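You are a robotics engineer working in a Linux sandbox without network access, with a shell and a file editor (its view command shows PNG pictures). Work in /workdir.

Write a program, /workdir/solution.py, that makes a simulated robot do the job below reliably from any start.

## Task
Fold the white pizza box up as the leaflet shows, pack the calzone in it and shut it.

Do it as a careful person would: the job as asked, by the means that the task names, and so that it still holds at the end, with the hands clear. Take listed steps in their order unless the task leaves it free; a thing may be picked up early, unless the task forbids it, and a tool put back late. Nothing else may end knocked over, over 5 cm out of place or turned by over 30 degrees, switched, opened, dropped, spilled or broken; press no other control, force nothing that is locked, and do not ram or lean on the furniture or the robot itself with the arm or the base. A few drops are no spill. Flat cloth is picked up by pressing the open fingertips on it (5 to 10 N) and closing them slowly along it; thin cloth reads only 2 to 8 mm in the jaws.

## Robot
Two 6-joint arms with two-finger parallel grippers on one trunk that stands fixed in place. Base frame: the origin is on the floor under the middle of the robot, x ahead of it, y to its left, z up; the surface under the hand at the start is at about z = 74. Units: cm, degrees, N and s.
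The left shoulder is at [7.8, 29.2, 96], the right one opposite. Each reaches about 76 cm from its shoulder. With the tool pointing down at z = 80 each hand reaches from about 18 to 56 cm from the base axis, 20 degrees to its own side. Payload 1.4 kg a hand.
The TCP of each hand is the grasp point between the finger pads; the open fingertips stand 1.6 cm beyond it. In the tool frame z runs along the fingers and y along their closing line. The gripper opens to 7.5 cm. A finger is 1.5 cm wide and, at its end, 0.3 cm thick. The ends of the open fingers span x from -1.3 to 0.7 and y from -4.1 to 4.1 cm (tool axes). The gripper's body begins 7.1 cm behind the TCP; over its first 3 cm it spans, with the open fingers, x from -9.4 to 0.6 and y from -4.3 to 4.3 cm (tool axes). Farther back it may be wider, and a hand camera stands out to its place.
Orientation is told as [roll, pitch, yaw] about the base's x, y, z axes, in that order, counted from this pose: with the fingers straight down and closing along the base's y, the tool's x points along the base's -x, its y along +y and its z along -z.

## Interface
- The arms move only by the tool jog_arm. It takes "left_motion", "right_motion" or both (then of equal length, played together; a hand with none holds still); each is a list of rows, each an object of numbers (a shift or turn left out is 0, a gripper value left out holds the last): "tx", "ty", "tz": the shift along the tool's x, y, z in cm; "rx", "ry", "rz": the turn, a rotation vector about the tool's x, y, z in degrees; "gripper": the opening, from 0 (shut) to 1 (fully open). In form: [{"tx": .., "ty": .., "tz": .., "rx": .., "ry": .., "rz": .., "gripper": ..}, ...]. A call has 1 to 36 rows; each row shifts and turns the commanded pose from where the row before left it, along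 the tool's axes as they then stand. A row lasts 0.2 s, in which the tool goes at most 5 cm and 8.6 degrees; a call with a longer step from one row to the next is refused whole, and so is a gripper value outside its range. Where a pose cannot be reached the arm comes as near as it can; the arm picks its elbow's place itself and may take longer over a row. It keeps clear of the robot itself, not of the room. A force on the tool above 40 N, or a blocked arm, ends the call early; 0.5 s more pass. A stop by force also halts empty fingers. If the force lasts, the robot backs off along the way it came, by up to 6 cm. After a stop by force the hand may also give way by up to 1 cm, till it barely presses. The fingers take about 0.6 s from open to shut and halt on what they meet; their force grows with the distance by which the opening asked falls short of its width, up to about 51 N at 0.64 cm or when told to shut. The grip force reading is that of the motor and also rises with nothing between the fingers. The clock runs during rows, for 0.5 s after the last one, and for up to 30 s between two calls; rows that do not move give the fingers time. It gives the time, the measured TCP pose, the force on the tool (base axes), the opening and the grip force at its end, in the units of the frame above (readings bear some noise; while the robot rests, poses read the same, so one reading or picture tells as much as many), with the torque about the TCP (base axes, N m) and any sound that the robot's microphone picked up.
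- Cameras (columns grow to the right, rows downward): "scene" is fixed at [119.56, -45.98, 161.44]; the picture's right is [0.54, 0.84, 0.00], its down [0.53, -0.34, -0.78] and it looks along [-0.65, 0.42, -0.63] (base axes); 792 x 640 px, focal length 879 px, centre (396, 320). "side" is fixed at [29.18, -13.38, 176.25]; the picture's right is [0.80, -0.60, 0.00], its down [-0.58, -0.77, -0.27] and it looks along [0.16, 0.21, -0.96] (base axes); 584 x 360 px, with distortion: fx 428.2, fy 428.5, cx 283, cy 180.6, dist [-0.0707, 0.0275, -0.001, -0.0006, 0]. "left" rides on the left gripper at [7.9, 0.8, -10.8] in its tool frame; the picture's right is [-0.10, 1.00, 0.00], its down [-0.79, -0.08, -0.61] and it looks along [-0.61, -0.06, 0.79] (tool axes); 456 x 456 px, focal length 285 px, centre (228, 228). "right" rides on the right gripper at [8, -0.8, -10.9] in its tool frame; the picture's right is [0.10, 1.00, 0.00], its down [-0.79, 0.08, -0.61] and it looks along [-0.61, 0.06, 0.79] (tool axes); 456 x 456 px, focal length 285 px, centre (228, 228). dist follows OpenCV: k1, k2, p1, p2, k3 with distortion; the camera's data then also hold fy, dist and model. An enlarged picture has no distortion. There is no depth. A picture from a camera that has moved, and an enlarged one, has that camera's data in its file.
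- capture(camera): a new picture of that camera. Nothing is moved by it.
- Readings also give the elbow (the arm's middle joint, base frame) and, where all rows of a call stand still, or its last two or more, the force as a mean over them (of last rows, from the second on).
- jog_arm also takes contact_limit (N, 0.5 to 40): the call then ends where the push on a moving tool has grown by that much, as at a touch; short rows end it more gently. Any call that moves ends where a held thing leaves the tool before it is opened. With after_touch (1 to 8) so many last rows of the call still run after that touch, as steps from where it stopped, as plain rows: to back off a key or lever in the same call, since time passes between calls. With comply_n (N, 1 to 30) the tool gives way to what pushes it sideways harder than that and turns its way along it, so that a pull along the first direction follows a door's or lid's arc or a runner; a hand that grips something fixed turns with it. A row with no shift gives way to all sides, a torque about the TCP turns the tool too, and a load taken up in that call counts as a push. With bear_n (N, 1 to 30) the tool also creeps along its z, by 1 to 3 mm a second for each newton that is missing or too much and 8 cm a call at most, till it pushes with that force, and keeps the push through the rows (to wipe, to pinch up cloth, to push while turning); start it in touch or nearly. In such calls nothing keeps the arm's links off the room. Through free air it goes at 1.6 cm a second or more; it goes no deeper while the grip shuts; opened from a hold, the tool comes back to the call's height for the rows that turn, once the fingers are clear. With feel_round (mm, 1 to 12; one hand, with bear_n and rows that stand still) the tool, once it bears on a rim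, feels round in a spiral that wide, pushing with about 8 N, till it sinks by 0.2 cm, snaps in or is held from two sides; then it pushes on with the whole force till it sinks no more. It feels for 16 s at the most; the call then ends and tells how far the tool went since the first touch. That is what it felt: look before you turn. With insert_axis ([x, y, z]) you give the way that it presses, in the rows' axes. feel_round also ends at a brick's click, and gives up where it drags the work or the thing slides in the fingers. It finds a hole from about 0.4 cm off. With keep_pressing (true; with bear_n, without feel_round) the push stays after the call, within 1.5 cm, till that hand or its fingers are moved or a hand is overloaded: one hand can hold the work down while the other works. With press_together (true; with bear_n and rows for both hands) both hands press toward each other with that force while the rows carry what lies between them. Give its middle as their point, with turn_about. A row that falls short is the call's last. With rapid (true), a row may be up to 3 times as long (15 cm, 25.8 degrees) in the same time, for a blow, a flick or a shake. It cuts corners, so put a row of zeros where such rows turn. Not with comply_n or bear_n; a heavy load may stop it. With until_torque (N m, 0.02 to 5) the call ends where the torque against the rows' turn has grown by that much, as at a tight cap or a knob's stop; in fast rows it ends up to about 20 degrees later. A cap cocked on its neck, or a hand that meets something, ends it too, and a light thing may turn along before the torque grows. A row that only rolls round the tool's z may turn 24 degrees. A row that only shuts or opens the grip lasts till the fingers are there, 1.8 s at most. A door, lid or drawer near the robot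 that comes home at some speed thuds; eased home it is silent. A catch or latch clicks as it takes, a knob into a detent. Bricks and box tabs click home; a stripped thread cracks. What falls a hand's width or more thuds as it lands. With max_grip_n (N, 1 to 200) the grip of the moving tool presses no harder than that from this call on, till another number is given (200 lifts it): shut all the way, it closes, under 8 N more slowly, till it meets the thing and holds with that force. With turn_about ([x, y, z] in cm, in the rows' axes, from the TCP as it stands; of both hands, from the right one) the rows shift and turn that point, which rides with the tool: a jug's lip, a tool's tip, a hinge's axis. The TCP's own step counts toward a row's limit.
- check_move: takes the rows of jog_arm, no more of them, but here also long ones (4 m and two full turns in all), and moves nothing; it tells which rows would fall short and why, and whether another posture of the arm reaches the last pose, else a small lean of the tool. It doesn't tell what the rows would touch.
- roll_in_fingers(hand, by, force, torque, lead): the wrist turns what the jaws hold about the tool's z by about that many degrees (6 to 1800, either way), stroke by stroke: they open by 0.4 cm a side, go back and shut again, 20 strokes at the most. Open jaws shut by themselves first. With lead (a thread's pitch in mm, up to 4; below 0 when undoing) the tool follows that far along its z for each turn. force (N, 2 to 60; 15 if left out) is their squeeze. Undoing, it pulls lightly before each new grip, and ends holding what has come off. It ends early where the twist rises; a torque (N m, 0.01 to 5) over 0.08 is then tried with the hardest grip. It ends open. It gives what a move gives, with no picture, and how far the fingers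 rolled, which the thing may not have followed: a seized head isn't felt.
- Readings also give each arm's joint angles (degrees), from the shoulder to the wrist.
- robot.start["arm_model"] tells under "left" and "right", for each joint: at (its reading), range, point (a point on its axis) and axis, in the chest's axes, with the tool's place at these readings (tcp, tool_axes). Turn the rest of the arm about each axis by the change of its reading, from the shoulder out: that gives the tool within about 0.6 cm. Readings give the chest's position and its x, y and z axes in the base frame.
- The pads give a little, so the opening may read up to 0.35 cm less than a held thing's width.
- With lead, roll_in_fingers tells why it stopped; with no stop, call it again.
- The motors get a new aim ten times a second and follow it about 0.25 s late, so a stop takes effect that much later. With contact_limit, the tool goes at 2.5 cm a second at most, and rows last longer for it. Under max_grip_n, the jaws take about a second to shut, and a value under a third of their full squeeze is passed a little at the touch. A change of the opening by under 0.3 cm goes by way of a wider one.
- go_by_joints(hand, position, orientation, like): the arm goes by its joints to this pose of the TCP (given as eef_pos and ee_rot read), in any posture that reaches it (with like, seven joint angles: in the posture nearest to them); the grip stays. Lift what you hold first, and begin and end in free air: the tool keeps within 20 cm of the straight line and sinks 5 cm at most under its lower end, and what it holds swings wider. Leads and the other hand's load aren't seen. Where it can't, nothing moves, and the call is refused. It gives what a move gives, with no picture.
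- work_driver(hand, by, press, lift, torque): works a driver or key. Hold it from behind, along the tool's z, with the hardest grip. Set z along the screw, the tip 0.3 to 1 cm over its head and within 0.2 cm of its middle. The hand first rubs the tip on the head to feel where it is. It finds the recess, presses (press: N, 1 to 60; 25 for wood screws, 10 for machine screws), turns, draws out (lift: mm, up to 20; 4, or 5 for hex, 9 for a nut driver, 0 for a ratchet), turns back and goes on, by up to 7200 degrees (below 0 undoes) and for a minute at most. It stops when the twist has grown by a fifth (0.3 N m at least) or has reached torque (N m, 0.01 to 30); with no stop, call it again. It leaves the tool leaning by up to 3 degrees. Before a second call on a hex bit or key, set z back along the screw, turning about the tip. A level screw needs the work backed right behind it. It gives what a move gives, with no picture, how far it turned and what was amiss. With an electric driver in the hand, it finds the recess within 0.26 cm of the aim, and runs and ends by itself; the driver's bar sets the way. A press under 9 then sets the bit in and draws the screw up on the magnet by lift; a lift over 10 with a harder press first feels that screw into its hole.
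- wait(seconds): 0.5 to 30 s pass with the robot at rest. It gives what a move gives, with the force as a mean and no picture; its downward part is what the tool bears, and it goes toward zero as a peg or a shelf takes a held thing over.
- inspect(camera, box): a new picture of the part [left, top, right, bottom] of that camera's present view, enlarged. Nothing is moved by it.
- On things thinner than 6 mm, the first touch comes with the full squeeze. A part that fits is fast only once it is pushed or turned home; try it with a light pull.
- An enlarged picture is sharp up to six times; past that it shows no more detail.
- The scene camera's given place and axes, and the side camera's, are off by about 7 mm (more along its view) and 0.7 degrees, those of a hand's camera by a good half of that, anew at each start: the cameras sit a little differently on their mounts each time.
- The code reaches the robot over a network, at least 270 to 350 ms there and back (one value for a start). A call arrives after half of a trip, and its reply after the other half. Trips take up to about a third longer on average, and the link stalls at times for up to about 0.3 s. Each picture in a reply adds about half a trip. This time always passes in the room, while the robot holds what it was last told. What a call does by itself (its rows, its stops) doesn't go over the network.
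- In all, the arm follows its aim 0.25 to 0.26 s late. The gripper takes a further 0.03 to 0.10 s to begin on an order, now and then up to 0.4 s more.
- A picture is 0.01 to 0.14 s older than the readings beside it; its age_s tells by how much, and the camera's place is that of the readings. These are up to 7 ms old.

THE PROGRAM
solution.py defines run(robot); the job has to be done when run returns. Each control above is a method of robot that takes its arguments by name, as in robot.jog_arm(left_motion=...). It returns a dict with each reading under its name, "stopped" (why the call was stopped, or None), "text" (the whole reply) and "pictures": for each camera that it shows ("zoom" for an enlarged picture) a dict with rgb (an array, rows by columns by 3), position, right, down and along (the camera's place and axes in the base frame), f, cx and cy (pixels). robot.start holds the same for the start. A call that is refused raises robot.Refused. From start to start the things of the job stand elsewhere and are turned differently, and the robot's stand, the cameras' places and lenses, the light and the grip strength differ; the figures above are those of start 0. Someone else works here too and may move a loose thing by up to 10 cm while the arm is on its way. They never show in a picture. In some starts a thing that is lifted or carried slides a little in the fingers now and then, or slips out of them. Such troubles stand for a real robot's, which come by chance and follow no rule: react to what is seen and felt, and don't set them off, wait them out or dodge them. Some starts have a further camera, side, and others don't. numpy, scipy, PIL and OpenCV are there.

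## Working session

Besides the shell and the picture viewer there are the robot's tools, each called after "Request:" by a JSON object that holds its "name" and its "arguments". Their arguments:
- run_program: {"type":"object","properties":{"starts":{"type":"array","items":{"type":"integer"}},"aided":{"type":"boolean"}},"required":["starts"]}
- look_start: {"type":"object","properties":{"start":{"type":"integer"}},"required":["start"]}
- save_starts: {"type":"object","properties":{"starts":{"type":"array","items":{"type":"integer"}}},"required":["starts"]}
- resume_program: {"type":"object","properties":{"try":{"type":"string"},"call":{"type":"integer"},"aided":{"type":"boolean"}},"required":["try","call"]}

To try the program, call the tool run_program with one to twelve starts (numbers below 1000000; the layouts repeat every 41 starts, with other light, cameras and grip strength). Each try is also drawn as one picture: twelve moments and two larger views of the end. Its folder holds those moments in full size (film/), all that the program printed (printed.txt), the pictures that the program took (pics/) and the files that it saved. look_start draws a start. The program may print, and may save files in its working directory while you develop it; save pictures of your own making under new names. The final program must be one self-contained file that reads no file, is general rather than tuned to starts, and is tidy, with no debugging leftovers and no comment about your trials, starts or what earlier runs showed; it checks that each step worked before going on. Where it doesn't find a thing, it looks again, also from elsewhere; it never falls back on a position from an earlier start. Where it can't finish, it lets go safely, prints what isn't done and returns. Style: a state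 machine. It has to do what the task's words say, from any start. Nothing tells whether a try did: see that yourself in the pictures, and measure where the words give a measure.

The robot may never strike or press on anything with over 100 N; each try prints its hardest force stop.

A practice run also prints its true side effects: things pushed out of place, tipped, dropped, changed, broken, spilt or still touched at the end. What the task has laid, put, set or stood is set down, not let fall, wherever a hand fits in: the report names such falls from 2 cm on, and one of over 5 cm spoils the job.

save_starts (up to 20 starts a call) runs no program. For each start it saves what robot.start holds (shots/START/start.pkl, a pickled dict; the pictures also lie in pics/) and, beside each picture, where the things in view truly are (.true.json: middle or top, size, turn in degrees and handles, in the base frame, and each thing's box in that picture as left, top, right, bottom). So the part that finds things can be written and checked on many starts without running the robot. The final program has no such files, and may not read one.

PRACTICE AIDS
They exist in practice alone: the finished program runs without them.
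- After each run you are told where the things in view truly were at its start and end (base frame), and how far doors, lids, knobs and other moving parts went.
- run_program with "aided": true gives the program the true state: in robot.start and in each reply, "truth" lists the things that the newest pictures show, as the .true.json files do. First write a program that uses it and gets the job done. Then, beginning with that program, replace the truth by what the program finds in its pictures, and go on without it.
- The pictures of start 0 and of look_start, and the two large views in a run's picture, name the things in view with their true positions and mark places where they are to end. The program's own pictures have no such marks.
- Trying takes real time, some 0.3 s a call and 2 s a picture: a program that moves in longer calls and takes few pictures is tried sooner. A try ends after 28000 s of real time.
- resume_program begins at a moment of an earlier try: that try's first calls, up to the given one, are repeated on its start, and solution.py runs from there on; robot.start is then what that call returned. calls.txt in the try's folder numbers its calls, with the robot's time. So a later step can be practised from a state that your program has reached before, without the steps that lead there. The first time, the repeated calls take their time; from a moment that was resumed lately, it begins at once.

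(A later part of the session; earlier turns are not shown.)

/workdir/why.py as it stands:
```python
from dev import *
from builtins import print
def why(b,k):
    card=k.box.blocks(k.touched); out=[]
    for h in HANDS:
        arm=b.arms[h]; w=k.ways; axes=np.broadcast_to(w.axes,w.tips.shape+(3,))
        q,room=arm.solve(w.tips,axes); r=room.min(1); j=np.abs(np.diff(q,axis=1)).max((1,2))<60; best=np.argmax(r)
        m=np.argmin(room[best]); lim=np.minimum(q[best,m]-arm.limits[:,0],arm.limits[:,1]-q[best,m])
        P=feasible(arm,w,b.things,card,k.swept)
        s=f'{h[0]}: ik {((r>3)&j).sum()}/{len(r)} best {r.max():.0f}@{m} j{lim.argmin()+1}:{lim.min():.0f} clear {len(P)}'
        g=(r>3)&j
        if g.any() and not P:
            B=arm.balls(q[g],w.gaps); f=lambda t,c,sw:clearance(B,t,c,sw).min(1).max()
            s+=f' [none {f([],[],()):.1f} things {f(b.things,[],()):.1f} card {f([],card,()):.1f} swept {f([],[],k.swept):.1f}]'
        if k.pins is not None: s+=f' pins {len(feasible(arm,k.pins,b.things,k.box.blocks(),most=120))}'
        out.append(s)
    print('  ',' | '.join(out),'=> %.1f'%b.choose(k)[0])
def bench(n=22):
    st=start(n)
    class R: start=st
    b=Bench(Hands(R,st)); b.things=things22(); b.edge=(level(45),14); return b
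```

```bash
cd /workdir; cat src/j_work.py; cat dev.py
```

```text
# ---------------------------------------------------------------- looking and doing

LOOKOUTS = np.array([(swing, -22, 100, 85, 90, 0) for swing in (0, -40, -20, 20)], float)
# The line of sight, in a hand camera's axes, to the part of its picture that the fingers leave free.
FREE_SIGHT = unit([0, -0.36, 1])


def mirrored(q, hand):
    return q * [1 if hand == 'left' else -1, 1, 1, 1, 1, 1]


def shut_jaws(pose, gap=0.0):
    return pose._replace(gap=gap)


class Worker(Bench):
    """The bench with eyes: it finds things, and aims each stroke by what it sees just before."""

    def __init__(self, robot):
        super().__init__(Hands(robot))
        self.eyes = Eyes(self.hands)
        self.contents = []

    def lookout(self, posture):
        """Both arms go to a posture that is high and near their shoulders; gives their pictures from there."""
        paths = {hand: [Pose(*arm.pose(q), JAWS, NO_FORCE) for q in np.linspace(self.hands.joints(hand), mirrored(posture, hand), 9)[1:]]
                 for hand, arm in self.arms.items()}
        trouble = self.hands.play(paths, 4.5)
        if trouble:
            raise Trouble(f'the arms were stopped: {trouble}')
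        for hand in HANDS:
            self.hands.settle(hand)
        return [self.eyes.take(hand) for hand in HANDS]

    def outlooks(self, hand, targets, distances, most=40):
        """Plans for a hand to have one of the targets in the free part of its camera's picture."""
        axes = attitudes((0, 20, 40), 8, 12)
        position, camera = self.eyes.mounted(hand, np.zeros(3), axes)
        tips = np.array([target - position - camera @ FREE_SIGHT * distance for target in targets for distance in distances])
        axes = np.tile(axes, (len(tips), 1, 1))
        tips = tips.reshape(-1, 3)
        high = tips[:, 2] > TABLE + HOVER
        ways = Ways(tips[high, None], axes[high, None], np.zeros(1), np.zeros((1, 3)), self.random.random(high.sum()))
        room = [block._replace(half=block.half + 2) for block in self.things + self.box.blocks()]
        return feasible(self.arms[hand], ways, room, [], most=most)

    def in_sight(self, plan, points):
        """Which of these points the camera has in the free part of its picture at a plan's start."""
        position, axes = self.eyes.mounted(plan.hand, *plan.path[0][:2])
        local = (points - position) @ axes
        x, y = (local[:, :2] / np.maximum(local[:, 2:], 0.01)).T
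        return (np.abs(x) < 0.76) & (y > -0.76) & (y < np.minimum(np.abs(x) - 0.25, 0.3))

    def view_from_elsewhere(self, box, names, views):
        """A hand's picture of some panels, from another side than these views."""
        target = np.concatenate([box.outline(name) for name in names]).mean(0)
        sides = unit(np.array([view.position for view in views if view.camera in HANDS] + [target - Z]) - target)

        def merit(plan):
            position = self.eyes.mounted(plan.hand, *plan.path[0][:2])[0]
            edges = edges_of(box, position, NAMES if 'base' in names else names)
            return (np.sqrt(edges.weights @ self.in_sight(plan, edges.points)) * min(1 - (sides @ unit(position - target)).max(), 0.15)
                    / (1 + np.abs(plan.q[0] - self.hands.joints(plan.hand)).max() / 200))

        plans = [plan for hand in HANDS for plan in self.outlooks(hand, [target], (22, 30), 25)]
        if not plans:
            raise Trouble('no hand can look at the box')
        plan = max(plans, key=merit)
        self.approach(plan)
        return self.eyes.take(plan.hand, self.screens)

    @property
    def screens(self):
        """What may stand between a camera and the box."""
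        return leaflet_blocks(self.leaflet) + self.contents

    def fixed_views(self, box, margin):
        points = box.rim()
        return [self.eyes.take(camera, self.screens, points + unit(points - box.middle) * margin) for camera in self.eyes.fixed]

    def look(self, expected, loose=()):
        """Find the box, which should be as expected but for its loose creases; look from elsewhere until that is sure."""
        self.unpin()
        self.box = expected
        views = [self.eyes.take(hand, self.screens) for hand in HANDS] + self.fixed_views(expected, 3)
        fit = self.eyes.locate(views, expected, loose)
        if 'base' in fit.unsure:
            views = views[:2] + self.fixed_views(expected, 14)
            fit = self.eyes.search(views, expected, loose)
        for _ in range(3):
            if 'base' not in fit.unsure:
                self.box = fit.box
            if not fit.unsure:
                return
            views.append(self.view_from_elsewhere(self.box, fit.unsure, views))
            fit = self.eyes.search(views, expected, loose) if 'base' in fit.unsure else self.eyes.locate(views, expected, loose, fit.box)
        if 'base' in fit.unsure:
            raise Trouble('the box is not to be seen')
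        self.box = fit.box

    def aim(self, plan, ways):
        """With a hand at a plan's start, see that the box is still there; gives the plan's path for the box as it is."""
        def changed(fit):
            change = np.abs(numbers_of(fit.box) - numbers_of(self.box))
            return 'base' in fit.unsure or change.max() > 15 or np.linalg.norm(change[:2]) > 1.5

        views = [self.eyes.take(plan.hand, self.screens)]
        fit = self.eyes.locate(views, self.box, shift=0.4)
        if fit.unsure or changed(fit):
            views += [self.eyes.take(OTHER[plan.hand], self.screens)] + self.fixed_views(self.box, 3)
            fit = self.eyes.locate(views, self.box, shift=0.4)
        if changed(fit):
            raise Trouble('the box is not as it was')
        self.box = fit.box
        view, first = views[0], plan.path[1]
        astray = view.slack[3:] + np.cross(np.radians(view.slack[:3]), first.tip - view.pivot)
        return nearest_path(ways(self.box), first, -astray)

    def arrange(self, rate):
        """Take the box, if need be, to a place for which rate(box, limit) is low."""
        for _ in range(3):
            goal = self.better_place(rate)
            if not goal:
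                return
            for _ in range(5):
                if self.move_box(Roads(self.box, self.things, self.on_table).to(goal)):
                    break
            if rate(self.box, np.inf) < EASY + 2:
                return

    def move_box(self, road):
        """Take the box along a road as far as one hold allows. Tells whether that was all the way."""
        for count in range(min(len(road), 14), 1, -1):
            plans = self.carry_plans(road[:count]) or self.slide_plans(road[:count])
            if plans and max(plan.cost for plan in plans) < 3 + 12 / count:
                (self.slide if len(plans) > 1 else self.carry)(plans)
                self.look(road[count - 1])
                return count == len(road)
        if len(road) > 1:
            raise Trouble('the arms cannot move the box from there')
        return True

    def carry(self, plans):
        plan, = plans
        self.make_way(plan)
        self.approach(plan)
        self.hold_wall(plan.hand, self.aim(plan, self.carried(plan)))

    def hold_wall(self, hand, path):
        """Grip a standing wall, take it along a path and let go of it."""
        self.hands.move(hand, path[1:2], 2)
        self.hands.move(hand, path[2:3] * 5 + path[3:-2], 1.5, max_grip_n=30)
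        self.hands.move(hand, path[-2:-1] * 4 + path[-1:], 2)
        self.hands.settle(hand)

    def carried(self, plan):
        """A plan's ways as they are for a box that lies a little differently."""
        middle = self.box.middle
        return lambda box: plan.ways._replace(tips=plan.ways.tips + box.middle - middle)

    def slide(self, plans):
        hands = self.hands
        self.make_way(plans[0])
        for plan in plans:
            self.approach(plan)
        self.aim(plans[0], self.carried(plans[0]))
        for part, pace in ((slice(1, 2), 3), (slice(2, 4), 1.5), (None, 0), (slice(-2, None), 3)):
            if part is None:
                hands.track({plan.hand: with_drag(plan.path[3:-2]) for plan in plans}, free=Z)
            elif hands.play({plan.hand: plan.path[part] for plan in plans}, pace):
                raise Trouble('sliding the box was stopped')
            if pace == 3:
                for hand in HANDS:
                    hands.settle(hand)

    def begin(self, stroke, *later):
        """Get ready for stroke(box): the box within reach for it and later ones, one hand holding it if need be.

        Gives the other hand, which is then at the stroke's start, its path, and the path of the one that holds.
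        """
        hands, held = self.hands, None
        self.arrange(partial(self.rate, (stroke, *later)))
        _, work, pin = self.choose(stroke(self.box))
        if work is None:
            raise Trouble('the arms do not reach there')
        self.make_way(pin or work)
        if pin:
            self.approach(pin)
            pin.path = held = self.aim(pin, lambda box: stroke(box).pins)
            hands.move(pin.hand, held[1:2])
            hands.settle(pin.hand)
            self.pin = pin
            hands.move(pin.hand, held[2:4], 1.5)
        self.approach(work)
        return work.hand, self.aim(work, lambda box: stroke(box).ways), held

    def come_down(self, hand, path):
        self.hands.move(hand, path[1:2])
        self.hands.settle(hand)

    def break_crease(self, name):
        """Pinch a flat panel's edge up."""
        hands = self.hands
        hand, path, _ = self.begin(partial(pinch, name=name))
        self.come_down(hand, path)
        hands.move(hand, [path[2], path[3], path[3]], 1.0)
        hands.move(hand, [shut_jaws(pose) for pose in path[3:4] * 5 + path[4:8]], 1.5, max_grip_n=14)
        hands.move(hand, [path[7]._replace(force=path[7].force * 0.3)] * 5 + path[8:], 2.5, max_grip_n=FULL_GRIP)
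        hands.settle(hand)
        self.look(self.box.folded({name: 22}), [name])

    def sweep(self, stroke, name, hold, rest):
        """Fold a panel well past where it is to rest, hold it there, and let it spring back."""
        hands = self.hands
        hand, path, _ = self.begin(stroke)
        self.come_down(hand, path)
        hands.move(hand, path[2:5], 1.0)
        hands.track({hand: path[5:]})
        hands.wait(hold)
        back = [pose._replace(force=NO_FORCE, tip=pose.tip - unit(pose.force) * 0.3) for pose in path[:6:-1]]
        hands.move(hand, back + path[:1], 1.8)
        hands.settle(hand)
        self.look(self.box.folded({name: rest}), carried_by(name))

    def let_go(self):
        """Take both hands out of whatever they are in, and up."""
        for hand in sorted(HANDS, key=lambda hand: bool(self.pin and self.pin.hand == hand)):
            gap = self.hands.opening(hand)
            self.hands.settle(hand, gap + 1.5 if gap > 0.15 else 0)
            here = self.hands.goal[hand]
            rise = TABLE + HOVER + 1.5 - here.tip[2]
            if rise > 2:
                out = here._replace(tip=here.tip - here.axes[:, 2] * min(rise, 3))
                self.hands.play({hand: [here] * 4 + [out, out._replace(tip=np.r_[out.tip[:2], here.tip[2] + rise])]}, 2, max_grip_n=FULL_GRIP)
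                self.hands.settle(hand)
        self.pin = None


def nearest_path(ways, pose, shift):
    """Of some ways, the one whose second pose is nearest to this, shifted."""
    axes = np.broadcast_to(ways.axes, ways.tips.shape + (3,))
    k = np.argmin(np.linalg.norm(ways.tips[:, 1] - pose.tip, axis=-1) + 10 * np.linalg.norm(axes[:, 1] - pose.axes, axis=(1, 2)))
    return [Pose(*pose) for pose in zip(ways.tips[k] + shift, axes[k], ways.gaps, ways.forces)]
import os
os.environ['OMP_NUM_THREADS']=os.environ['OPENBLAS_NUM_THREADS']='1'
import builtins, pickle, time, traceback, glob
from core import *
import core
cv2.setNumThreads(1)
np.set_printoptions(suppress=True,precision=2,linewidth=200)
def print(*a):
    with open('log.txt','a') as f: builtins.print(*a,file=f)
core.print=print
def short(k): return ''.join(w[0] for w in k.split())
def vec(v,n=1): return '('+' '.join(f'{x:.{n}f}' for x in v)+')'
class Spy:
    def __init__(s,robot): s.r=robot; s.start=robot.start; s.Refused=robot.Refused; s.truth={}; s.n=0; s.pics=0; s.take(robot.start)
    def take(s,r):
        for t in r.get('truth') or []: s.truth[t['name'].replace('white pizza box ','').replace('white pizza ','')]=t
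    def __getattr__(s,k):
        if k.startswith('__'): raise AttributeError(k)
        def f(**a):
            r=getattr(s.r,k)(**a); s.n+=1; s.take(r); s.pics+=len(r.get('pictures') or {})
            extra=[l[:200] for l in r['text'].split('\n') if l and not l.startswith(('time','left_','right_','chest','stops so far')) and 'joints allow' not in l]
            if extra and k in('jog_arm','wait'): print('  !!',s.n,extra)
            return r
        return f
class Stop(Exception): pass
class Dev(Job):
    FIX=False; STOP=None; LIMIT=3400; TROUBLES=99; SHARE=9
    def __init__(s,robot,start=None):
        s.spy=Spy(robot)
        if start: s.spy.start=start
        else: pickle.dump({k:({c:{**p,'rgb':np.zeros(p['rgb'].shape[:2]+(0,),np.uint8)} for c,p in v.items()} if k=='pictures' else v) for k,v in robot.start.items()},open('start.pkl','wb'))
        super().__init__(s.spy); s.gauge=np.zeros(3); s.taken=[]; s.t0=time.process_time(); s.shown={}; s.count=Counter()
        view_of=s.eyes.view_of
        def noted(camera,picture,blocks):
            v=view_of(camera,picture,blocks); s.taken.append(dict(camera=camera,pic=s.spy.pics,reply={k:x for k,x in s.hands.reply.items() if k.endswith(('angles','width'))},blocks=blocks)); return v
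        s.eyes.view_of=noted
        for name in STATES: setattr(s,name,s.wrapped(name,getattr(s,name)))
    KEEP=('box','leaflet','board','edge','strokes','contents','gauge','interrupted')
    def wrapped(s,name,f):
        def g():
            if name!='recover' and s.edge is not None:
                s.dump('state',dict(call=s.spy.n,state=name,errors=s.eyes.errors,aim=s.hands.aim,goal=s.hands.goal,**{k:getattr(s,k) for k in s.KEEP}))
            s.count[name]+=1
            if name==s.STOP or s.hands.reply['time']>s.LIMIT or s.count['recover']>s.TROUBLES or s.count[name]>STATES[name][1]*s.SHARE+1: raise Stop
            if (name,s.spy.n)!=getattr(s,'last',None): print(f"#{s.spy.n} t{s.hands.reply['time']:.0f} cpu{time.process_time()-s.t0:.0f} {name.upper()}")
            r=f()
            if name in('survey','calibrate') and s.box is not None:
                t=s.true(); print('  ',r,'box',vec(numbers_of(s.box)[:3]),'leaf',s.leaflet,'board',s.board,'edge',s.edge and (round(bearing(s.edge[0])),round(s.edge[1],1)))
                s.dump('views',dict(kind=name,taken=s.taken,true=t and numbers_of(t))); s.taken=[]
                if t and name=='calibrate':
                    s.gauge=numbers_of(s.box)[:3]-numbers_of(t)[:3]; print('   gauge',s.gauge)
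                if name=='calibrate':
                    for c,e in s.eyes.errors.items(): print('   ',c,vec(e))
            return r
        return g
    def dump(s,file,x):
        with open(file+'.pkl','ab') as f: pickle.dump(x,f)
    def true(s):
        t=s.spy.truth
        if 'box' not in t: return None
        b=t['box']; yaw=b['yaw']
        if 'front wall' in t and 'back wall' in t and abs(b['tilt'])<3:
            y=bearing(np.array(t['back wall']['pivot'])-t['front wall']['pivot'])-90
            if abs(wrap(y-yaw))<1: yaw=y
        return Box(b['centre'],yaw,{k:v['now'] for k,v in t.items() if 'now' in v})
    def report(s,kind,expected,loose,extra=''):
        t=s.true(); n=len(s.taken)
        s.dump('views',dict(kind=kind,call=s.spy.n,taken=s.taken,expected=numbers_of(expected),loose=loose,got=numbers_of(s.box),true=t and numbers_of(t),gauge=s.gauge,errors=s.eyes.errors)); s.taken=[]
        A=(t or s.box).angles; line=f'   {kind} {n}v'; bad=False
        if t:
            d=numbers_of(s.box)-numbers_of(t); d[:3]-=s.gauge; d[2]=wrap(d[2]); e=dict(zip(NAMES[1:],d[3:])); e['inner wall']+=e.pop('wall top')
            bad=np.abs(d[:2]).max()>1 or abs(d[2])>3 or max(map(abs,e.values()))>10
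            line+=f' err{vec(d[:3])}'*bool(np.abs(d[:2]).max()>.25 or abs(d[2])>.8)+''.join(f' E{short(k)}{v:+.0f}' for k,v in e.items() if abs(v)>3.5)+' BAD'*bool(bad)+f" tilt{s.spy.truth['box']['tilt']}"*(s.spy.truth['box']['tilt']>1)
        if kind=='look':
            line+=f' box{vec(numbers_of(s.box)[:3])} '+' '.join(f'{short(k)}={v:.0f}' for k,v in A.items() if abs(v-s.shown.get(k,0))>2.5 or k in loose); s.shown={k:v if abs(v-s.shown.get(k,0))>2.5 or k in loose else s.shown.get(k,0) for k,v in A.items()}
        print(line+extra)
        if bad and s.FIX: s.box=box_from(numbers_of(t)+np.r_[s.gauge,np.zeros(14)])
    def look(s,expected,loose=()):
        try: super().look(expected,loose)
        finally: s.report('look',expected,loose)
    def aim(s,plan,ways):
        was=s.box; path=None
        try: path=super().aim(plan,ways); return path
        finally: s.report('aim',was,(),f' {plan.hand[0]} c{plan.cost:.1f} z{vec(plan.path[1].axes[:,2]@was.axes)}'+(f' d{vec(path[1].tip-plan.path[1].tip)}' if path else ''))
    def better_place(s,rate):
        t=time.process_time(); r=super().better_place(rate)
        if r: print(f"   goal {vec(numbers_of(r)[:3])} {time.process_time()-t:.0f}s")
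        return r
    def carry(s,p): print('   carry'); super().carry(p)
    def slide(s,p): print('   slide'); super().slide(p)
    def see_calzone(s,views,near,span):
        c=super().see_calzone(views,near,span); t=s.spy.truth.get('calzone')
        s.dump('views',dict(kind='calzone',call=s.spy.n,taken=s.taken,near=near,span=span,true=t,errors=s.eyes.errors)); s.taken=[]
        print('   calzone',c and vec(np.r_[c.foot,c.yaw]),t and (t['centre'],t['yaw'])); return c
    def go(s,state='survey'):
        try: s.run(state)
        except Stop: print('STOPPED')
        except Exception: print(traceback.format_exc())
        print(f"END t{s.hands.reply['time']:.0f} cpu{time.process_time()-s.t0:.0f} calls {s.spy.n} pics {s.spy.pics}")
def records(file):
    with open(file,'rb') as f:
        while True:
            try: yield pickle.load(f)
            except EOFError: return
def resumed(robot,folder,call,cls=Dev):
    folder=glob.glob(f'/workdir/runs/{folder}*')[0]; st=pickle.load(open(folder+'/start.pkl','rb')); pickle.dump(st,open('start.pkl','wb'))
    r=[r for r in records(folder+'/state.pkl') if r['call']==call][0]
    s=cls(robot,st); s.spy.n=call; s.hands.note(robot.start if 'left_joint angles' in robot.start else s.spy.wait(seconds=.5))
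    for k in s.KEEP: setattr(s,k,r[k])
    s.eyes.errors=r['errors']; s.eyes.relax([]); s.hands.aim=r['aim']; s.hands.goal=r['goal']
    return s,r['state']
def traced(s,states,quiet=()):
    """Write the hands' places, and the true angles, after each move of a stroke."""
    hands=s.hands; play=hands.play; s.on=False
    def g(paths,*a,**k):
        r=play(paths,*a,**k); names=[f.name for f in traceback.extract_stack()]
        if 'travel' in names or 'lookout' in names or 'unpin' in names: return r
        state=[n for n in names if n in STATES or n in('break_crease','slide','carry','sweep')][-1]
        seen=state in states
        if seen and (state!='break_crease' or k.get('max_grip_n')==14 or a==(1.0,)): s.spy.capture(camera='scene' if state!='break_crease' else list(paths)[0])
        t=s.true() or s.box; loc=lambda x:vec((x-s.box.middle)@s.box.axes)
        line=f"{s.spy.n} {state}"
        for h in paths:
            p=paths[h][-1]; line+=f" {h[0]} goal{loc(p.tip)} lag{vec((p.tip-hands.pose(h)[0])@s.box.axes)} rot{vec(to_vector(p.axes@hands.pose(h)[1].T)@s.box.axes,0)} f{vec(hands.goal[h].force@s.box.axes,0)} w{hands.opening(h):.2f}"
        if seen:
            line+=' |'+''.join(f' {short(k)}{v:.0f}' for k,v in t.angles.items() if abs(v-s.traced.get(k,0))>1.5); s.traced.update({k:v for k,v in t.angles.items() if abs(v-s.traced.get(k,0))>1.5})
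            line+=f" b{vec(np.r_[((t.middle+np.r_[s.gauge[:2],0]-s.box.middle)@s.box.axes)[:2],wrap(t.yaw+s.gauge[2]-s.box.yaw)])}"+f" tilt{s.spy.truth['box']['tilt']}"*(s.spy.truth['box']['tilt']>0.5)
            c=s.spy.truth.get('calzone')
            if state=='pack' and c: line+=f" cz{c['centre']} {c['yaw']} tip{vec(hands.pose(list(paths)[0])[0])}"
        with open('trace.txt','a') as f: builtins.print(line,r or '',file=f)
        return r
    s.traced={}; hands.play=g
```

```bash
cd /workdir; cat src/i_eyes.py; cat t7.py t8.py
```

```text
# ---------------------------------------------------------------- fitting the box and the cameras to the pictures

# How far off things may be: a camera's mount (degrees and cm), an arm's joints and their sag, and a single picture.
FIXED_DOUBT = np.repeat([0.7, 0.9], 3)
HAND_DOUBT = np.r_[np.repeat([0.4, 0.4], 3), 1.5, 3, 3, 3, 2, 2, 0.01, 0.3, 0.4, 0.8, 1.0, 0.8]
HAND_SLACK, FIXED_SLACK = np.repeat([0.3, 0.1], 3), np.repeat([0.1, 0.07], 3)
# What of a hand covers its own camera's picture, and which of an arm's balls make up one solid part.
PALM_ROW = 0.7
FINGER_CORNERS = np.array([(0.9, -0.25, 0.3), (0.9, 0.6, 0.3), (0.9, 2.5, -7.0), (0.9, 2.5, -9), (-0.9, -0.25, 0.3),
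                           (-7, -0.25, -7.5)])
ARM_PARTS = [np.r_[:5], np.r_[5:10], np.r_[10:15], np.r_[14:16, 19:22], np.r_[16:19], np.r_[21:27], np.r_[27:32]]
TOGETHER = {'front wall': ['front wall', 'inner wall'], 'back wall': ['back wall', 'lid']}
# A fit of the box: the panels that the pictures leave in doubt, and the share of its edges that they show.
Fit = namedtuple('Fit', 'box unsure share')


def spins(axes, points):
    """Twists for a turn of one degree about each of these lines."""
    return np.radians(np.concatenate([axes, np.cross(points, axes)], -1))


def freedoms(axes, point):
    """Twists for turns about three axes through a point, and for shifts along them."""
    return np.r_[spins(axes.T, point), np.c_[np.zeros((3, 3)), axes.T]]


def numbers_of(box):
    return np.r_[box.middle[:2], box.yaw, [box.angles[name] for name in NAMES[1:]]]


def box_from(numbers):
    return Box(numbers[:2], numbers[2], dict(zip(NAMES[1:], numbers[3:].tolist())))


def firm_of(loose):
    """The panels that do not move with these creases."""
    return [name for name in NAMES if not any(name in carried_by(other) for other in loose)]


class Eyes:
    """The cameras, and what has been learnt about their errors and those of the arms that carry them."""

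    def __init__(self, hands):
        self.hands, self.arms, start = hands, hands.arms, hands.robot.start
        self.fixed = {name: View(name, picture) for name, picture in start['pictures'].items() if name not in HANDS}
        self.errors = {**{name: np.zeros(6) for name in self.fixed}, **{hand: np.zeros(18) for hand in HANDS}}
        self.mounts = {}
        for hand, arm in self.arms.items():
            position, axes = View(hand, start['pictures'][hand]).given
            tip, tool_axes = arm.pose(arm.angles(start[f'{hand}_joint angles']))
            self.mounts[hand] = (position - tip) @ tool_axes, tool_axes.T @ axes

    def mounted(self, hand, tip, axes):
        """The place and the axes of a hand's camera."""
        (offset, mount), errors = self.mounts[hand], self.errors[hand]
        return tip + apply(axes, offset + errors[3:6]), axes @ from_vector(errors[:3]) @ mount

    def place(self, view):
        errors = self.errors[view.camera]
        if view.camera in HANDS:
            arm = self.arms[view.camera]
            points, lines, tip, axes = arm.chain(view.read + arm.error(view.read))
            position, turned = self.mounted(view.camera, tip, axes)
            joints = spins(lines, points)
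            view.twists = np.r_[freedoms(axes, position), joints, joints * arm.load(view.read)[:, None]]
            view.pivot = points[4]
        else:
            position, turned = view.given[0] + errors[3:], from_vector(errors[:3]) @ view.given[1]
            view.twists = freedoms(np.eye(3), position)
            view.pivot = position + turned[:, 2] * (TABLE - position[2]) / turned[2, 2]
        spin = from_vector(view.slack[:3])
        view.position, view.axes = view.pivot + spin @ (position - view.pivot) + view.slack[3:], spin @ turned

    def take(self, camera, blocks=(), points=None):
        """A new picture; of a fixed camera, the part round these points."""
        robot, hands = self.hands.robot, self.hands
        if camera in HANDS:
            picture = hands.note(robot.capture(camera=camera))['pictures'][camera]
        else:
            whole = self.fixed[camera]
            size = np.array(whole.rgb.shape[1::-1])
            pixels = np.array([(0, 0), size]) if points is None else whole.project(points).clip(0, size)
            half = size * np.clip((np.ptp(pixels, axis=0) / size).max() / 2 + 0.02, 0.1, 0.5)
            middle = np.clip((pixels.min(0) + pixels.max(0)) / 2, half, size - half)
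            part = np.r_[middle - half, middle + half].round().astype(int).tolist()
            picture = hands.note(robot.inspect(camera=camera, box=part))['pictures']['zoom']
        return self.view_of(camera, picture, blocks)

    def view_of(self, camera, picture, blocks):
        """A picture that has just been taken, without the parts that the robot and these blocks cover."""
        view = View(camera, picture, self.hands.read(camera) if camera in HANDS else None)
        self.place(view)
        for hand, arm in self.arms.items():
            q, gap = self.hands.joints(hand), self.hands.opening(hand)
            if hand == camera:
                tip, axes = arm.pose(q)
                view.hidden[int(len(view.hidden) * PALM_ROW):] = 1
                for side in (1, -1):
                    view.hide(tip + ((FINGER_CORNERS + Y * gap / 2) * [1, side, 1]) @ axes.T)
            else:
                balls = arm.balls(q, gap)
                for part in ARM_PARTS:
                    view.hide_balls(balls[part], RADII[part])
        view.hide_blocks([BEAM, MAST, *blocks])
        return view

    def solve(self, views, box, expected, doubt, scale, learn=False):
        """The box that best fits the views' matches and what is expected, and how far off it may still be."""
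        cameras = list(self.errors) if learn else []
        doubts = [doubt] + [HAND_DOUBT if name in HANDS else FIXED_DOUBT for name in cameras]
        doubts += [HAND_SLACK if view.camera in HANDS else FIXED_SLACK for view in views]
        ends = np.cumsum([len(part) for part in doubts])
        columns = [slice(end - len(part), end) for end, part in zip(ends, doubts)]
        doubts = np.concatenate(doubts)
        for width_now in scale * np.array([4, 2, 1, 1]):
            now = np.concatenate([numbers_of(box) - numbers_of(expected)] + [self.errors[name] for name in cameras]
                                 + [view.slack for view in views])
            normal, pull = np.diag(doubts ** -2.0), -now / doubts ** 2
            axes, shifts = frames_of(box)
            creases = [box.crease(name) for name in NAMES[1:]]
            twists = np.r_[freedoms(np.eye(3), box.middle)[[3, 4, 2]],
                           [spins(np.cross(out, fold), hinge) for hinge, out, fold in creases]]
            for view, own in zip(views, columns[1 + len(cameras):]):
                panels, flat, planes, weights = view.matches
                points, planes = shifts[panels] + apply(axes[panels], flat), planes @ view.axes.T
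                misses, lines = dot(planes, points - view.position), np.c_[np.cross(points, planes), planes]
                slopes = np.zeros((len(misses), len(doubts)))
                slopes[:, columns[0]] = lines @ twists.T * np.c_[np.ones((len(misses), 3)), CARRIES[panels]]
                slopes[:, own] = -lines @ freedoms(np.eye(3), view.pivot).T
                if learn:
                    slopes[:, columns[1 + cameras.index(view.camera)]] = -lines @ view.twists.T
                noise = 0.1 + 1.2 * np.linalg.norm(points - view.position, axis=-1) / view.f
                weights = weights / noise ** 2 / (1 + (misses / width_now) ** 2) ** 2
                normal += slopes.T @ (slopes * weights[:, None])
                pull -= slopes.T @ (weights * misses)
            now = now + np.linalg.solve(normal, pull)
            box = box_from(numbers_of(expected) + now[columns[0]])
            for name, part in zip(cameras, columns[1:]):
                self.errors[name] = now[part]
            for hand, arm in self.arms.items():
                arm.offsets, arm.sag = self.errors[hand][6:12], self.errors[hand][12:]
            for view, own in zip(views, columns[1 + len(cameras):]):
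                view.slack = now[own]
                self.place(view)
        return box, np.sqrt(np.diag(np.linalg.inv(normal)))[columns[0]]

    def agreement(self, views, box, names=NAMES):
        """For each panel, how many edge points should show, and how many do."""
        due, shown = np.zeros((2, len(NAMES)))
        for view in views:
            edges = edges_of(box, view.position, names)
            support = view.support(edges, 0.15)
            weights = edges.weights * np.isfinite(support)
            due += np.bincount(edges.panels, weights, len(NAMES))
            shown += np.bincount(edges.panels, weights * np.nan_to_num(support), len(NAMES))
        return due, shown

    def refine(self, views, box, expected, doubt, reaches, names=NAMES, learn=False):
        for reach in reaches:
            for view in views:
                view.match(box, reach, names)
            box, left = self.solve(views, box, expected, doubt, reach / 2, learn)
        return box, left

    @staticmethod
    def scan(views, box, name, expected):
        """The box with a crease at the angle that the pictures bear out best; some creases are tried together."""
        if name == 'front wall':
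            trials = [front_folded(box, wall, slope - wall) for wall in range(0, 75, 6) for slope in range(0, 230, 7)
                      if -4 < slope - wall < 100 + wall] + [box.folded(LATCHED)]
        elif name == 'back wall':
            trials = [box.folded({name: wall, 'lid': slope - wall}) for wall in range(0, 95, 11)
                      for slope in range(0, 185, 4) if -10 < slope - wall < min(100, wall + 30)]
        else:
            trials = [box.folded({name: angle}) for angle in np.arange(-49, 137, 3.5)]

        names, reach, usual = (NAMES, 0.3, 0.7) if name in TOGETHER else (carried_by(name), 0.2, 0.4)

        def merit(trial):
            score = -2 * np.log1p((numbers_of(trial) - numbers_of(expected))[3:] ** 2 / 20 ** 2).sum()
            for view in views:
                edges = edges_of(trial, view.position, names)
                score += np.nansum(edges.weights * (view.support(edges, reach) - usual))
            return score + 12 * (trial is box)

        return max(trials + [box] * (name in TOGETHER), key=merit)

    def borne_out(self, views, box, name):
        """Whether the pictures show a panel, with those that hang on it, where this box has them."""
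        due, shown = self.agreement(views, box, carried_by(name))
        return shown.sum() > max(6, 0.45 * due.sum())

    def locate(self, views, expected, loose=(), start=None, shift=0.6):
        """Fit the box, which may have shifted a little, and whose loose creases may be far from what is expected."""
        doubt = np.r_[shift, shift, 3 * shift, [0.7] * (len(NAMES) - 1)]
        self.relax(views)
        box, _ = self.refine(views, start or expected, start or expected, doubt, (2 * shift, shift, 0.3), firm_of(loose))
        placed, scanned = Box(box.middle, box.yaw, expected.angles), []
        doubt[3:] = [0.3 if name in expected.settled else 1.0 if abs(expected.angles[name]) < 3 else 2.5
                     for name in NAMES[1:]]
        found = loose
        for name in loose:
            box = self.scan(views, box, name, expected)
        for _ in range(2):
            scanned += [crease for name in found for crease in TOGETHER.get(name, [name])]
            doubt[3:][np.isin(NAMES[1:], scanned)] = 25
            placed = placed.folded({'wall top': box.angles['wall top']})
            box, left = self.refine(views, box, placed, doubt, (0.4, 0.25))
            due, shown = self.agreement(views, box)
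            share, count, found = shown.sum() / (due.sum() + 5), shown.sum(), []
            for name, d, s in zip(NAMES, due, shown):
                if d > 12 and s < 0.3 * d and share > 0.4 and name not in (*scanned, *box.settled, 'base', 'wall top'):
                    trial = self.scan(views, box, name, expected)
                    if self.borne_out(views, trial, name):
                        box, found = trial, found + [name]
            if not found:
                break
        unsure = [name for k, name in enumerate(NAMES[1:]) if name in scanned and not (name in FRONT and box.latched)
                  and (left[k + 3] > 2.2 + 2 * (name in FRONT) or not self.borne_out(views, box, name))]
        if share < 0.5 or count < 20 or left[:2].max() > 0.25:
            unsure = ['base']
        return Fit(box.folded(LATCHED) if box.latched else box, unsure, share)

    def search(self, views, expected, loose):
        """Fit the box, which may be a good way from where it is expected."""
        fits = []
        for view in views:
            edges = edges_of(expected, view.position, firm_of(loose))
            shape = Shape((edges.points - expected.middle)[::3] @ expected.axes, edges.across[::3] @ expected.axes)
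            place, score = hunt([view], [view.channel(WHITE, 1.5)], shape, numbers_of(expected)[:3], (14, 14, 35), 1)
            if score > 0.03:
                fits.append(self.locate(views, expected, loose, Box(place, place[2], expected.angles)))
        best = max(fits, key=lambda fit: fit.share, default=Fit(expected, ['base'], 0))
        return self.locate(views, expected, loose, best.box)

    def align(self, views, new, box):
        """Learn the errors of the cameras and the arms from pictures of the flat blank, some of which are new."""
        doubt = np.r_[5, 5, 10, [0.4] * (len(NAMES) - 1)]
        for view in new:
            place, _ = hunt([view], [view.channel(WHITE, 1.5)], shape_of(box), numbers_of(box)[:3], (4, 4, 8))
            view.match(Box(place, place[2]), 1.0)
        flat = Box(box.middle, box.yaw)
        for reach in (1.2, 0.7, 0.4, 0.2):
            box, _ = self.solve(views, box, flat, doubt, reach / 2, True)
            for view in views if reach < 0.3 else new:
                view.match(box, reach)
        return self.solve(views, box, flat, doubt, 0.1, True)[0]

    def shows(self, view, box):
        due, shown = self.agreement([view], box)
        return shown.sum() > 0.6 * due.sum() + 10

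    def find_blank(self, views):
        """Find the flat blank anywhere, either way round, and learn first errors of the cameras from it."""
        place, _ = hunt(views, [view.channel(WHITE, 1.5) for view in views], shape_of(Box((0, 0), 0)),
                        np.array([42, 10, 0]), (30, 36, 180), 1.8)
        box = Box(place, place[2])
        for box in (box, Box(box.at(0, 16), box.yaw + 180)):
            self.errors = {name: errors * 0 for name, errors in self.errors.items()}
            self.relax(views)
            box = self.align(views, views, box)
            due, shown = self.agreement(views, box)
            if shown.sum() > 0.65 * due.sum() + 40:
                return box
        return None

    def relax(self, views):
        """Put the views' cameras where the errors that have been learnt say."""
        for hand, arm in self.arms.items():
            arm.offsets, arm.sag = self.errors[hand][6:12], self.errors[hand][12:]
        for view in views:
            view.slack = np.zeros(6)
            self.place(view)


def find_leaflet(views):
    place, score = hunt(views, [view.channel(WHITE, 1.5) for view in views], LEAFLET_SHAPE, np.array([55, 20, -90]), (36, 60, 90))
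    return place if score > 0.15 else None


def find_board(views, near=(58, -5), span=30):
    place, score = hunt(views, [view.channel(DARK, 1.5) for view in views], BOARD_SHAPE, np.r_[near[:2], 0], (span, span, 90))
    return place if score > 0.2 else None


def find_calzone(views, near, span):
    place, score = hunt(views, [view.channel(ORANGE, 1.0) for view in views], CALZONE_SHAPE, np.r_[near[:2], 0], (span, span, 90), 0.2)
    return place if score > 0.3 else None


def board_rise(view, board):
    """By how much the board seems higher than it is in a close picture, as an arm that reaches far errs in height."""
    image, rises = view.channel(DARK, 1.0), np.arange(-2.7, 2.8, 0.3)
    scores = np.array([hunt([view], [image], BOARD_SHAPE._replace(points=BOARD_SHAPE.points + Z * rise), board,
                            (5, 5, 6), 0.12, 0.15)[1] for rise in rises])
    weights = np.exp((scores - scores.max()) / 0.015 - (rises / 1.5) ** 2 / 2)
    return rises @ weights / weights.sum() * (scores.max() > 0.15)


def find_edge(views, box, facing):
    """The table's near edge, which runs roughly across this bearing: the way in from it, and its distance from the base."""
    ring = shape_of(box)
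    ring = box.middle + (ring.points + ring.outs * 2.5) @ box.axes.T
    whites = [view.channel(WHITE, 1.5) for view in views]
    samples = [view.sample(white, view.project(ring)) for view, white in zip(views, whites)]
    kept = [(view, -1.5 * np.abs(white - np.nanpercentile(wood, 35)))
            for view, white, wood in zip(views, whites, samples) if np.isfinite(wood).sum() > 10]
    place, score = hunt(*zip(*kept), EDGE_SHAPE, np.r_[(box.middle - level(facing) * 20)[:2], facing], (10, 10, 24))
    return (level(place[2]), level(place[2])[:2] @ place[:2]) if score > 0.1 else None
from replay import *
ims=[]
for n in (135,145,128,124,125,123,136,147):
  folder=f'runs/086_start{n}'; rs=[r for r in records(folder+'/views.pkl') if r['kind']=='calzone']; bd=[r for r in records(folder+'/state.pkl')][-1]['board']
  out=f'{n}'
  for r in (rs[2],rs[5]):
    e,(v,)=load(folder,r); t=time.process_time(); rise=board_rise(v,bd); T=r['true']
    c0=find_calzone([v],r['near'],3); v.position=v.position-Z*rise; c=find_calzone([v],r['near'],4); b=find_board([v],bd,5)
    A=turn(Z,T['yaw'])[:2,:2]
    out+=f" | rise{rise:.1f} old{((c0[:2]-T['centre'][:2])@A).round(1)} new{((c[:2]-T['centre'][:2])@A).round(1)} {wrap(c[2]-T['yaw'],180):.0f} rel{((c[:2]-b[:2])@A).round(1)} {time.process_time()-t:.1f}s"
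    im=v.rgb.copy()
    for S,pl in ((BOARD_SHAPE,b),(CALZONE_SHAPE,c)):
        for p in v.project(S.points@turn(Z,pl[2]).T+np.r_[pl[:2],TABLE]): cv2.circle(im,tuple(np.int32(p.clip(-999,999)).tolist()),2,(0,255,0),-1)
    ims.append(cv2.resize(im[:300,78:378],(200,200)))
  print(out)
Image.fromarray(np.vstack([np.hstack(ims[0::2]),np.hstack(ims[1::2])])).save('/tmp/a.png')
from why import *
b=bench(); A={'left side':88,'right side':88,'inner wall':28}
for x,y,yaw in ((38.5,2.6,48),(36,6,48),(36,6,35),(34,10,30),(40,8,48),(40,12,48),(42,4,48),(36,0,35),(38,10,60)):
  b.box=Box((x,y),yaw,A); t=time.time()
  print(x,y,yaw,[f'{s[0]}{e[0]} {b.choose(ear_sweep(b.box,s,e))[0]:.1f}' for s in SIDES for e in ENDS],round(time.time()-t,1))
t=time.time(); print(b.slide_plans(Box((36,6),45,A)),time.time()-t); print(b.carry_plans(Box((36,6),45,A)),time.time()-t)
```

```bash
cd /workdir; cat src/h_see.py; cat solution.py; cat fn.sh
```

```text
# ---------------------------------------------------------------- pictures

NAMES = list(PANELS)
PARENTS = np.array([NAMES.index(panel.parent or 'base') for panel in PANELS.values()])
OUTS = np.array([panel.out for panel in PANELS.values()])
CARRIES = np.array([[other in carried_by(name) for name in NAMES[1:]] for other in NAMES])
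CORNERS = np.array(list(itertools.product((-1, 1), repeat=3)))
RING = level(np.arange(0, 360, 45))
# Points on a thing's outline and the directions that lead out of it there, in its own frame.
Shape = namedtuple('Shape', 'points outs')
# Edges of the box as a camera has them: panel, place, direction along and across, and how much each counts.
Edges = namedtuple('Edges', 'panels points along across weights')


def dot(a, b):
    return (a * b).sum(-1)


def rim_of(corners, spacing):
    """Points round a flat outline."""
    corners = np.asarray(corners, float)
    points, outs = [], []
    normal = unit(np.cross(corners, np.roll(corners, -1, 0)).sum(0))
    for a, b in zip(corners, np.roll(corners, -1, 0)):
        count = int(np.linalg.norm(b - a) / spacing)
        points += [a + (b - a) * (k + 0.5) / count for k in range(count)]
        outs += [unit(np.cross(b - a, normal))] * count
    return Shape(np.array(points), np.array(outs))


def fences():
    """For each panel, lines (a, b, c) with a u + b v + c < 0 all over it."""
    lines = np.tile([0, 0, -1.0], (len(PANELS), 8, 1))
    for fence, panel in zip(lines, PANELS.values()):
        hull = cv2.convexHull(np.float32(panel.outline[:, :2]))[:, 0]
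        outs = unit(np.roll(hull, -1, 0) - hull)[:, ::-1] * [1, -1]
        fence[:len(hull)] = np.c_[outs, -dot(outs, hull)]
    return lines


FENCES = fences()


def within(points):
    """Whether points[panel, k] of the flat blank lie on that panel."""
    return (points[..., :2] @ inverse(FENCES[..., :2]) + FENCES[:, None, :, 2]).max(-1) < 0


def blank_edges():
    """Points along the cut edges and the creases: their panels, places and ways out, and which lie on a crease."""
    parts = []
    for k, panel in enumerate(PANELS.values()):
        points, outs = rim_of(panel.outline, 0.7)
        beyond = within(np.tile(points + outs * 0.3, (len(PANELS), 1, 1)))
        kept = ~beyond[PARENTS == k].any(0)
        parts.append((np.full(kept.sum(), k), points[kept], outs[kept], beyond[PARENTS[k]][kept]))
    return [np.concatenate(part) for part in zip(*parts)]


EDGE_PANELS, EDGE_POINTS, EDGE_OUTS, ON_CREASE = blank_edges()


def frames_of(box):
    return [np.array(part) for part in zip(*map(box.frame, NAMES))]


def edges_of(box, eye, names=NAMES):
    """The edges of some panels at which the picture from this place should turn from white to something darker."""
    axes, shifts = frames_of(box)
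    chosen = np.isin(EDGE_PANELS, [NAMES.index(name) for name in names])
    k, crease = EDGE_PANELS[chosen], ON_CREASE[chosen]
    points, out, normal = shifts[k] + apply(axes[k], EDGE_POINTS[chosen]), apply(axes[k], EDGE_OUTS[chosen]), axes[k, :, 2]
    sight, along = unit(eye - points), np.cross(normal, out)
    across = np.cross(along, sight)
    weights = np.linalg.norm(across, axis=-1)
    across = unit(across) * np.sign(dot(across, out))[:, None]
    face = normal * np.sign(dot(normal, sight))[:, None]
    points = points + np.where(crease[:, None], across, face) * CARD / 2
    local_eye, local = ((place - shifts[:, None]) @ axes for place in (eye, points + across * 0.25))
    share = local_eye[..., 2] / (local_eye[..., 2] - local[..., 2] + 1e-9)
    hit = within(local_eye + (local - local_eye) * share[..., None]) & (share > 0)
    ahead = (1 - share) * np.linalg.norm(eye - points, axis=-1) > 0.5
    hit[k, np.arange(len(k))] = False
    hidden, on_card = (hit & ahead).any(0), (hit & ~ahead).any(0)
    ridge = dot(apply(axes[PARENTS[k]], OUTS[k]), across) > 0.15
    strip = ~crease & (dot(out, sight) > 0.25)
    near = ~hidden & np.where(crease, ridge & ~on_card, strip | ~on_card) & (strip | (dot(face, sight) > 0.15))
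    far = ~hidden & strip & on_card & (dot(out, sight) > 0.6)
    return Edges(*(np.concatenate([a[near], b[far]]) for a, b in (
        (k, k), (points, points - face * CARD), (along, along), (across, -across), (weights, weights))))


class View:
    """A picture, and where its camera stood."""

    def __init__(self, camera, picture, read=None):
        self.camera, self.read, self.rgb = camera, read, picture['rgb']
        self.f, self.centre = picture['f'], np.array([picture['cx'], picture['cy']]) - 0.5
        self.given = np.array(picture['position'], float), np.array([picture[k] for k in ('right', 'down', 'along')]).T
        self.position, self.axes = self.given
        self.hidden = np.zeros(self.rgb.shape[:2], np.uint8)
        self.slack, self.matches, self.pivot, self.twists = np.zeros(6), None, None, None

    def project(self, points):
        local = (points - self.position) @ self.axes
        return local[..., :2] / np.maximum(local[..., 2:], 0.01) * self.f + self.centre

    def hide(self, points):
        """Leave out the part of the picture that these points span."""
        points = points[(points - self.position) @ self.axes[:, 2] > 1.5]
        if len(points) > 2:
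            cv2.fillConvexPoly(self.hidden, cv2.convexHull(np.int32(self.project(points).clip(-9999, 9999))), 1)

    def hide_balls(self, middles, radii):
        sights = unit(middles - self.position)
        rings = RING @ inverse(tool(sights, self.axes[:, 1]))
        self.hide((middles[:, None] + rings * radii[:, None, None] * 1.1).reshape(-1, 3))

    def hide_blocks(self, blocks):
        for block in blocks:
            corners = block.middle + (CORNERS * (block.half + 0.5)) @ block.axes.T
            self.hide(np.linspace(corners[:, None], corners, 12).reshape(-1, 3))

    def without(self, outlines, blocks=()):
        """The same view, with more of it left out."""
        view = copy(self)
        view.hidden = self.hidden.copy()
        view.hide_blocks(blocks)
        for outline in outlines:
            view.hide(outline)
        return view

    def channel(self, weights=None, blur=0.7):
        """The blue in the picture, or a mix of its colours' logarithms; nan where it is hidden."""
        rgb = np.float32(self.rgb)
        image = cv2.GaussianBlur(rgb[..., 2] if weights is None else np.log(rgb + 6) @ np.float32(weights), (0, 0), blur)
        image[self.hidden > 0] = np.nan
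        return image

    @cached_property
    def blue(self):
        return self.channel()

    @staticmethod
    def sample(image, pixels):
        flat = np.float32(pixels).reshape(-1, 2).clip(-9, 9999)
        maps = np.resize(flat, (len(flat) // 1024 + 1, 1024, 2))
        values = cv2.remap(image, maps, None, cv2.INTER_LINEAR, borderMode=cv2.BORDER_CONSTANT, borderValue=np.nan)
        return values.ravel()[:len(flat)].reshape(pixels.shape[:-1])

    def drops(self, edges, reach):
        """By what share the picture darkens across edges, pixel by pixel up to reach cm off them, and how far off."""
        pixel = np.linalg.norm(edges.points - self.position, axis=-1) / self.f
        here = self.project(edges.points)
        way = self.project(edges.points + edges.across * pixel[:, None]) - here
        stretch = np.linalg.norm(way, axis=-1) + 1e-9
        count = int(np.clip(reach / np.median(np.r_[pixel / stretch, 1]), 1, 60)) + 1
        steps = np.arange(-count - 1.5, count + 2)
        blue = self.sample(self.blue, here[:, None] + (way / stretch[:, None])[:, None] * steps[:, None])
        drops = (blue[:, :-3] - blue[:, 3:]) / (np.maximum(blue[:, :-3], blue[:, 1:-2]) + 8)
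        return drops, (pixel / stretch)[:, None] * (steps[:-3] + 1.5), blue[:, :-3] - blue[:, 3:]

    def support(self, edges, reach):
        """For each edge point, from 0 to 1, how clearly the picture has it; nan where it can't be seen."""
        drops, offsets, _ = self.drops(edges, reach)
        clear = np.clip((np.nan_to_num(drops) - 0.08) / 0.17, 0, 1) * np.exp(-0.5 * (offsets / (reach + np.abs(offsets).max(1, keepdims=True) * 0.2)) ** 2)
        return np.where(np.isnan(drops[:, drops.shape[1] // 2]), np.nan, clear.max(1, initial=0))

    def match(self, box, reach, names=NAMES):
        """Find the box's edges near where they should be, each as a plane through the camera."""
        edges = edges_of(box, self.position, names)
        drops, offsets, steps = self.drops(edges, reach)
        seen = ~np.isnan(drops[:, drops.shape[1] // 2])
        drops, steps = np.nan_to_num(drops), np.nan_to_num(steps)
        peaks = (steps[:, 1:-1] >= steps[:, :-2]) & (steps[:, 1:-1] >= steps[:, 2:])
        merit = np.minimum(drops[:, 1:-1], 0.35) * peaks * np.exp(-0.5 * (offsets[:, 1:-1] / reach) ** 2)
        rows, best = np.arange(len(drops)), merit.argmax(1) + 1
        before, at, after = (steps[rows, best + k] for k in (-1, 0, 1))
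        offset = offsets[rows, best] + (offsets[:, 1] - offsets[:, 0]) * np.clip(
            0.5 * (before - after) / np.minimum(before - 2 * at + after, -1e-6), -0.5, 0.5)
        found = seen & (merit.max(1) > 0.07) & (drops[rows, best] > 0.14) & (before > 0) & (after > 0)
        planes = unit(np.cross(edges.along, edges.points + edges.across * offset[:, None] - self.position))
        axes, shifts = frames_of(box)
        flat = apply(inverse(axes[edges.panels]), edges.points - shifts[edges.panels])
        self.matches = edges.panels[found], flat[found], planes[found] @ self.axes, edges.weights[found]


WHITE, DARK, ORANGE = (-1, 0, 1), (-0.8, 0, 0), (0.8, 0, -0.6)


def hunt(views, images, shape, middle, spans, finest=0.5, closest=0.6):
    """The place (x, y, yaw) near middle at which the images are highest inside a shape and lowest round it."""
    radius = np.linalg.norm(shape.points[:, :2], axis=1).max()
    step = np.array([3.6, 3.6, min(np.degrees(3.6 / radius) * 1.5, 15)])
    counts = np.ceil(np.divide(spans, step)).astype(int)
    places = middle + np.stack(np.meshgrid(*(np.arange(-n, n + 1) for n in counts)), -1).reshape(-1, 3) * step
    around = np.array(list(itertools.product(*((-1, 0, 1) if span else (0,) for span in spans))))
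    while True:
        apart = max(step[0] * 0.8, closest)
        scores = np.concatenate([contrast(views, images, shape, places[k:k + 1000], apart)
                                 for k in range(0, len(places), 1000)])
        order = np.argsort(-scores)
        if step[0] <= finest:
            return places[order[0]], scores[order[0]]
        step /= 2
        places = np.unique((places[order[:int(20 * step[0]) + 2], None] + around * step).reshape(-1, 3).round(3), axis=0)


def contrast(views, images, shape, places, apart):
    """From 0 to 1, how well a shape at each of these places stands out in the images that show it."""
    pairs = shape.points + shape.outs * np.array([-apart, apart])[:, None, None]
    points = np.float32(pairs @ inverse(turn(Z, places[:, 2]))[:, None] + (places * [1, 1, 0] + Z * TABLE)[:, None, None])
    total, count = 0, 0
    for view, image in zip(views, images):
        inner, outer = np.moveaxis(view.sample(image, view.project(points)), 1, 0)
        total = total + np.nan_to_num(np.clip((inner - outer) / 0.35, -1, 1))
        count = count + np.isfinite(inner - outer)
    return (total / (count + 0.3)).mean(-1)


def shape_of(box, names=NAMES):
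    """The edges of some panels as they show from far above."""
    box = Box((0, 0), 0, box.angles)
    edges = edges_of(box, Z * 500, names)
    return Shape(edges.points[::4] - Z * TABLE, edges.across[::4])


BOARD_SHAPE = rim_of(np.array([(10, -6, 0), (10, 6, 0), (-10, 6, 0), (-10, -6, 0)]) + Z * BOARD, 1.5)
LEAFLET_SHAPE = rim_of([(-21, -9.65, 0), (21, -9.65, 0), (21, 3.85, 26.5), (-21, 3.85, 26.5)], 3)
EDGE_SHAPE = Shape(Y * np.arange(-45, 46, 2.5)[:, None], np.tile(-X, (37, 1)))
CALZONE_SHAPE = rim_of(level(np.arange(0, 360, 20)) * [6.2, 2.75, 0] + Z * 2.4, 0.9)
import sys; sys.path.insert(0,'/workdir')
from dev import *
class D(Dev):
    def crease_front(s): return 'pack'
    def shut_lid(s): raise Stop
    def arrange(s,rate): pass
    def pack_plans(s,calzone,box):
        best=(np.inf,None,None)
        for arm in s.arms.values():
            for pick in feasible(arm,pick_ways(calzone),leaflet_blocks(s.leaflet),[],most=1):
                if pick.cost<best[0]: best=(pick.cost,pick,None)
        return best
    def pack(s):
        hands=s.hands; calzone=s.locate_calzone(); _,pick,_=s.pack_plans(calzone,s.box); hand=pick.hand
        s.make_way(pick); s.approach(pick)
        seen=s.see_calzone([s.eyes.take(hand)],calzone.foot,3)
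        calzone=Lie(seen.foot,calzone.yaw+wrap(seen.yaw-calzone.yaw,180))
        path=nearest_path(pick_ways(calzone),pick.path[1],0); print('   axes',path[2].axes[2].round(2),hand)
        s.come_down(hand,path); hands.track({hand:path[2:3]},4); s.spy.capture(camera=hand)
        at=hands.goal[hand]
        hands.move(hand,[shut_jaws(at)]*9,max_grip_n=SOFT_GRIP); s.spy.capture(camera=hand)
        up=shut_jaws(between(path[2],path[3],.2))
        hands.move(hand,[up],1.5,max_grip_n=SOFT_GRIP); hands.move(hand,[up]*15,max_grip_n=SOFT_GRIP); s.spy.capture(camera=hand)
        hands.move(hand,[shut_jaws(path[2])],1.5,max_grip_n=SOFT_GRIP); hands.move(hand,path[2:3]*4+path[:1],2); hands.settle(hand)
        if s.count['pack']>=2: raise Stop
        return 'pack'
def run(robot):
    d=D(robot); d.TROUBLES=2; traced(d,['pack']); d.go()
f () 
{ 
    sed -e 's/; the commanded pose is now the measured one//' -e 's/ cpu[0-9]*//' $1 | tr '\n' ' ' | sed -e 's/ #/\n#/g' -e 's/  */ /g' | cut -c1-${2:-330}
}
g () { f $1 ${2:-420} | sed -e 's/ aim [0-9]v/ a/g' -e 's/ z([^)]*)//g' -e 's/ d([^)]*)//g' -e 's/ err([^)]*)\( [lr] c\)/\1/g' -e 's/look \([0-9]\)v/L\1/g' -e 's/ box(/ (/g' | grep -v '^#[0-9]* t[0-9]* [A-Z_]* *$'; }
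```

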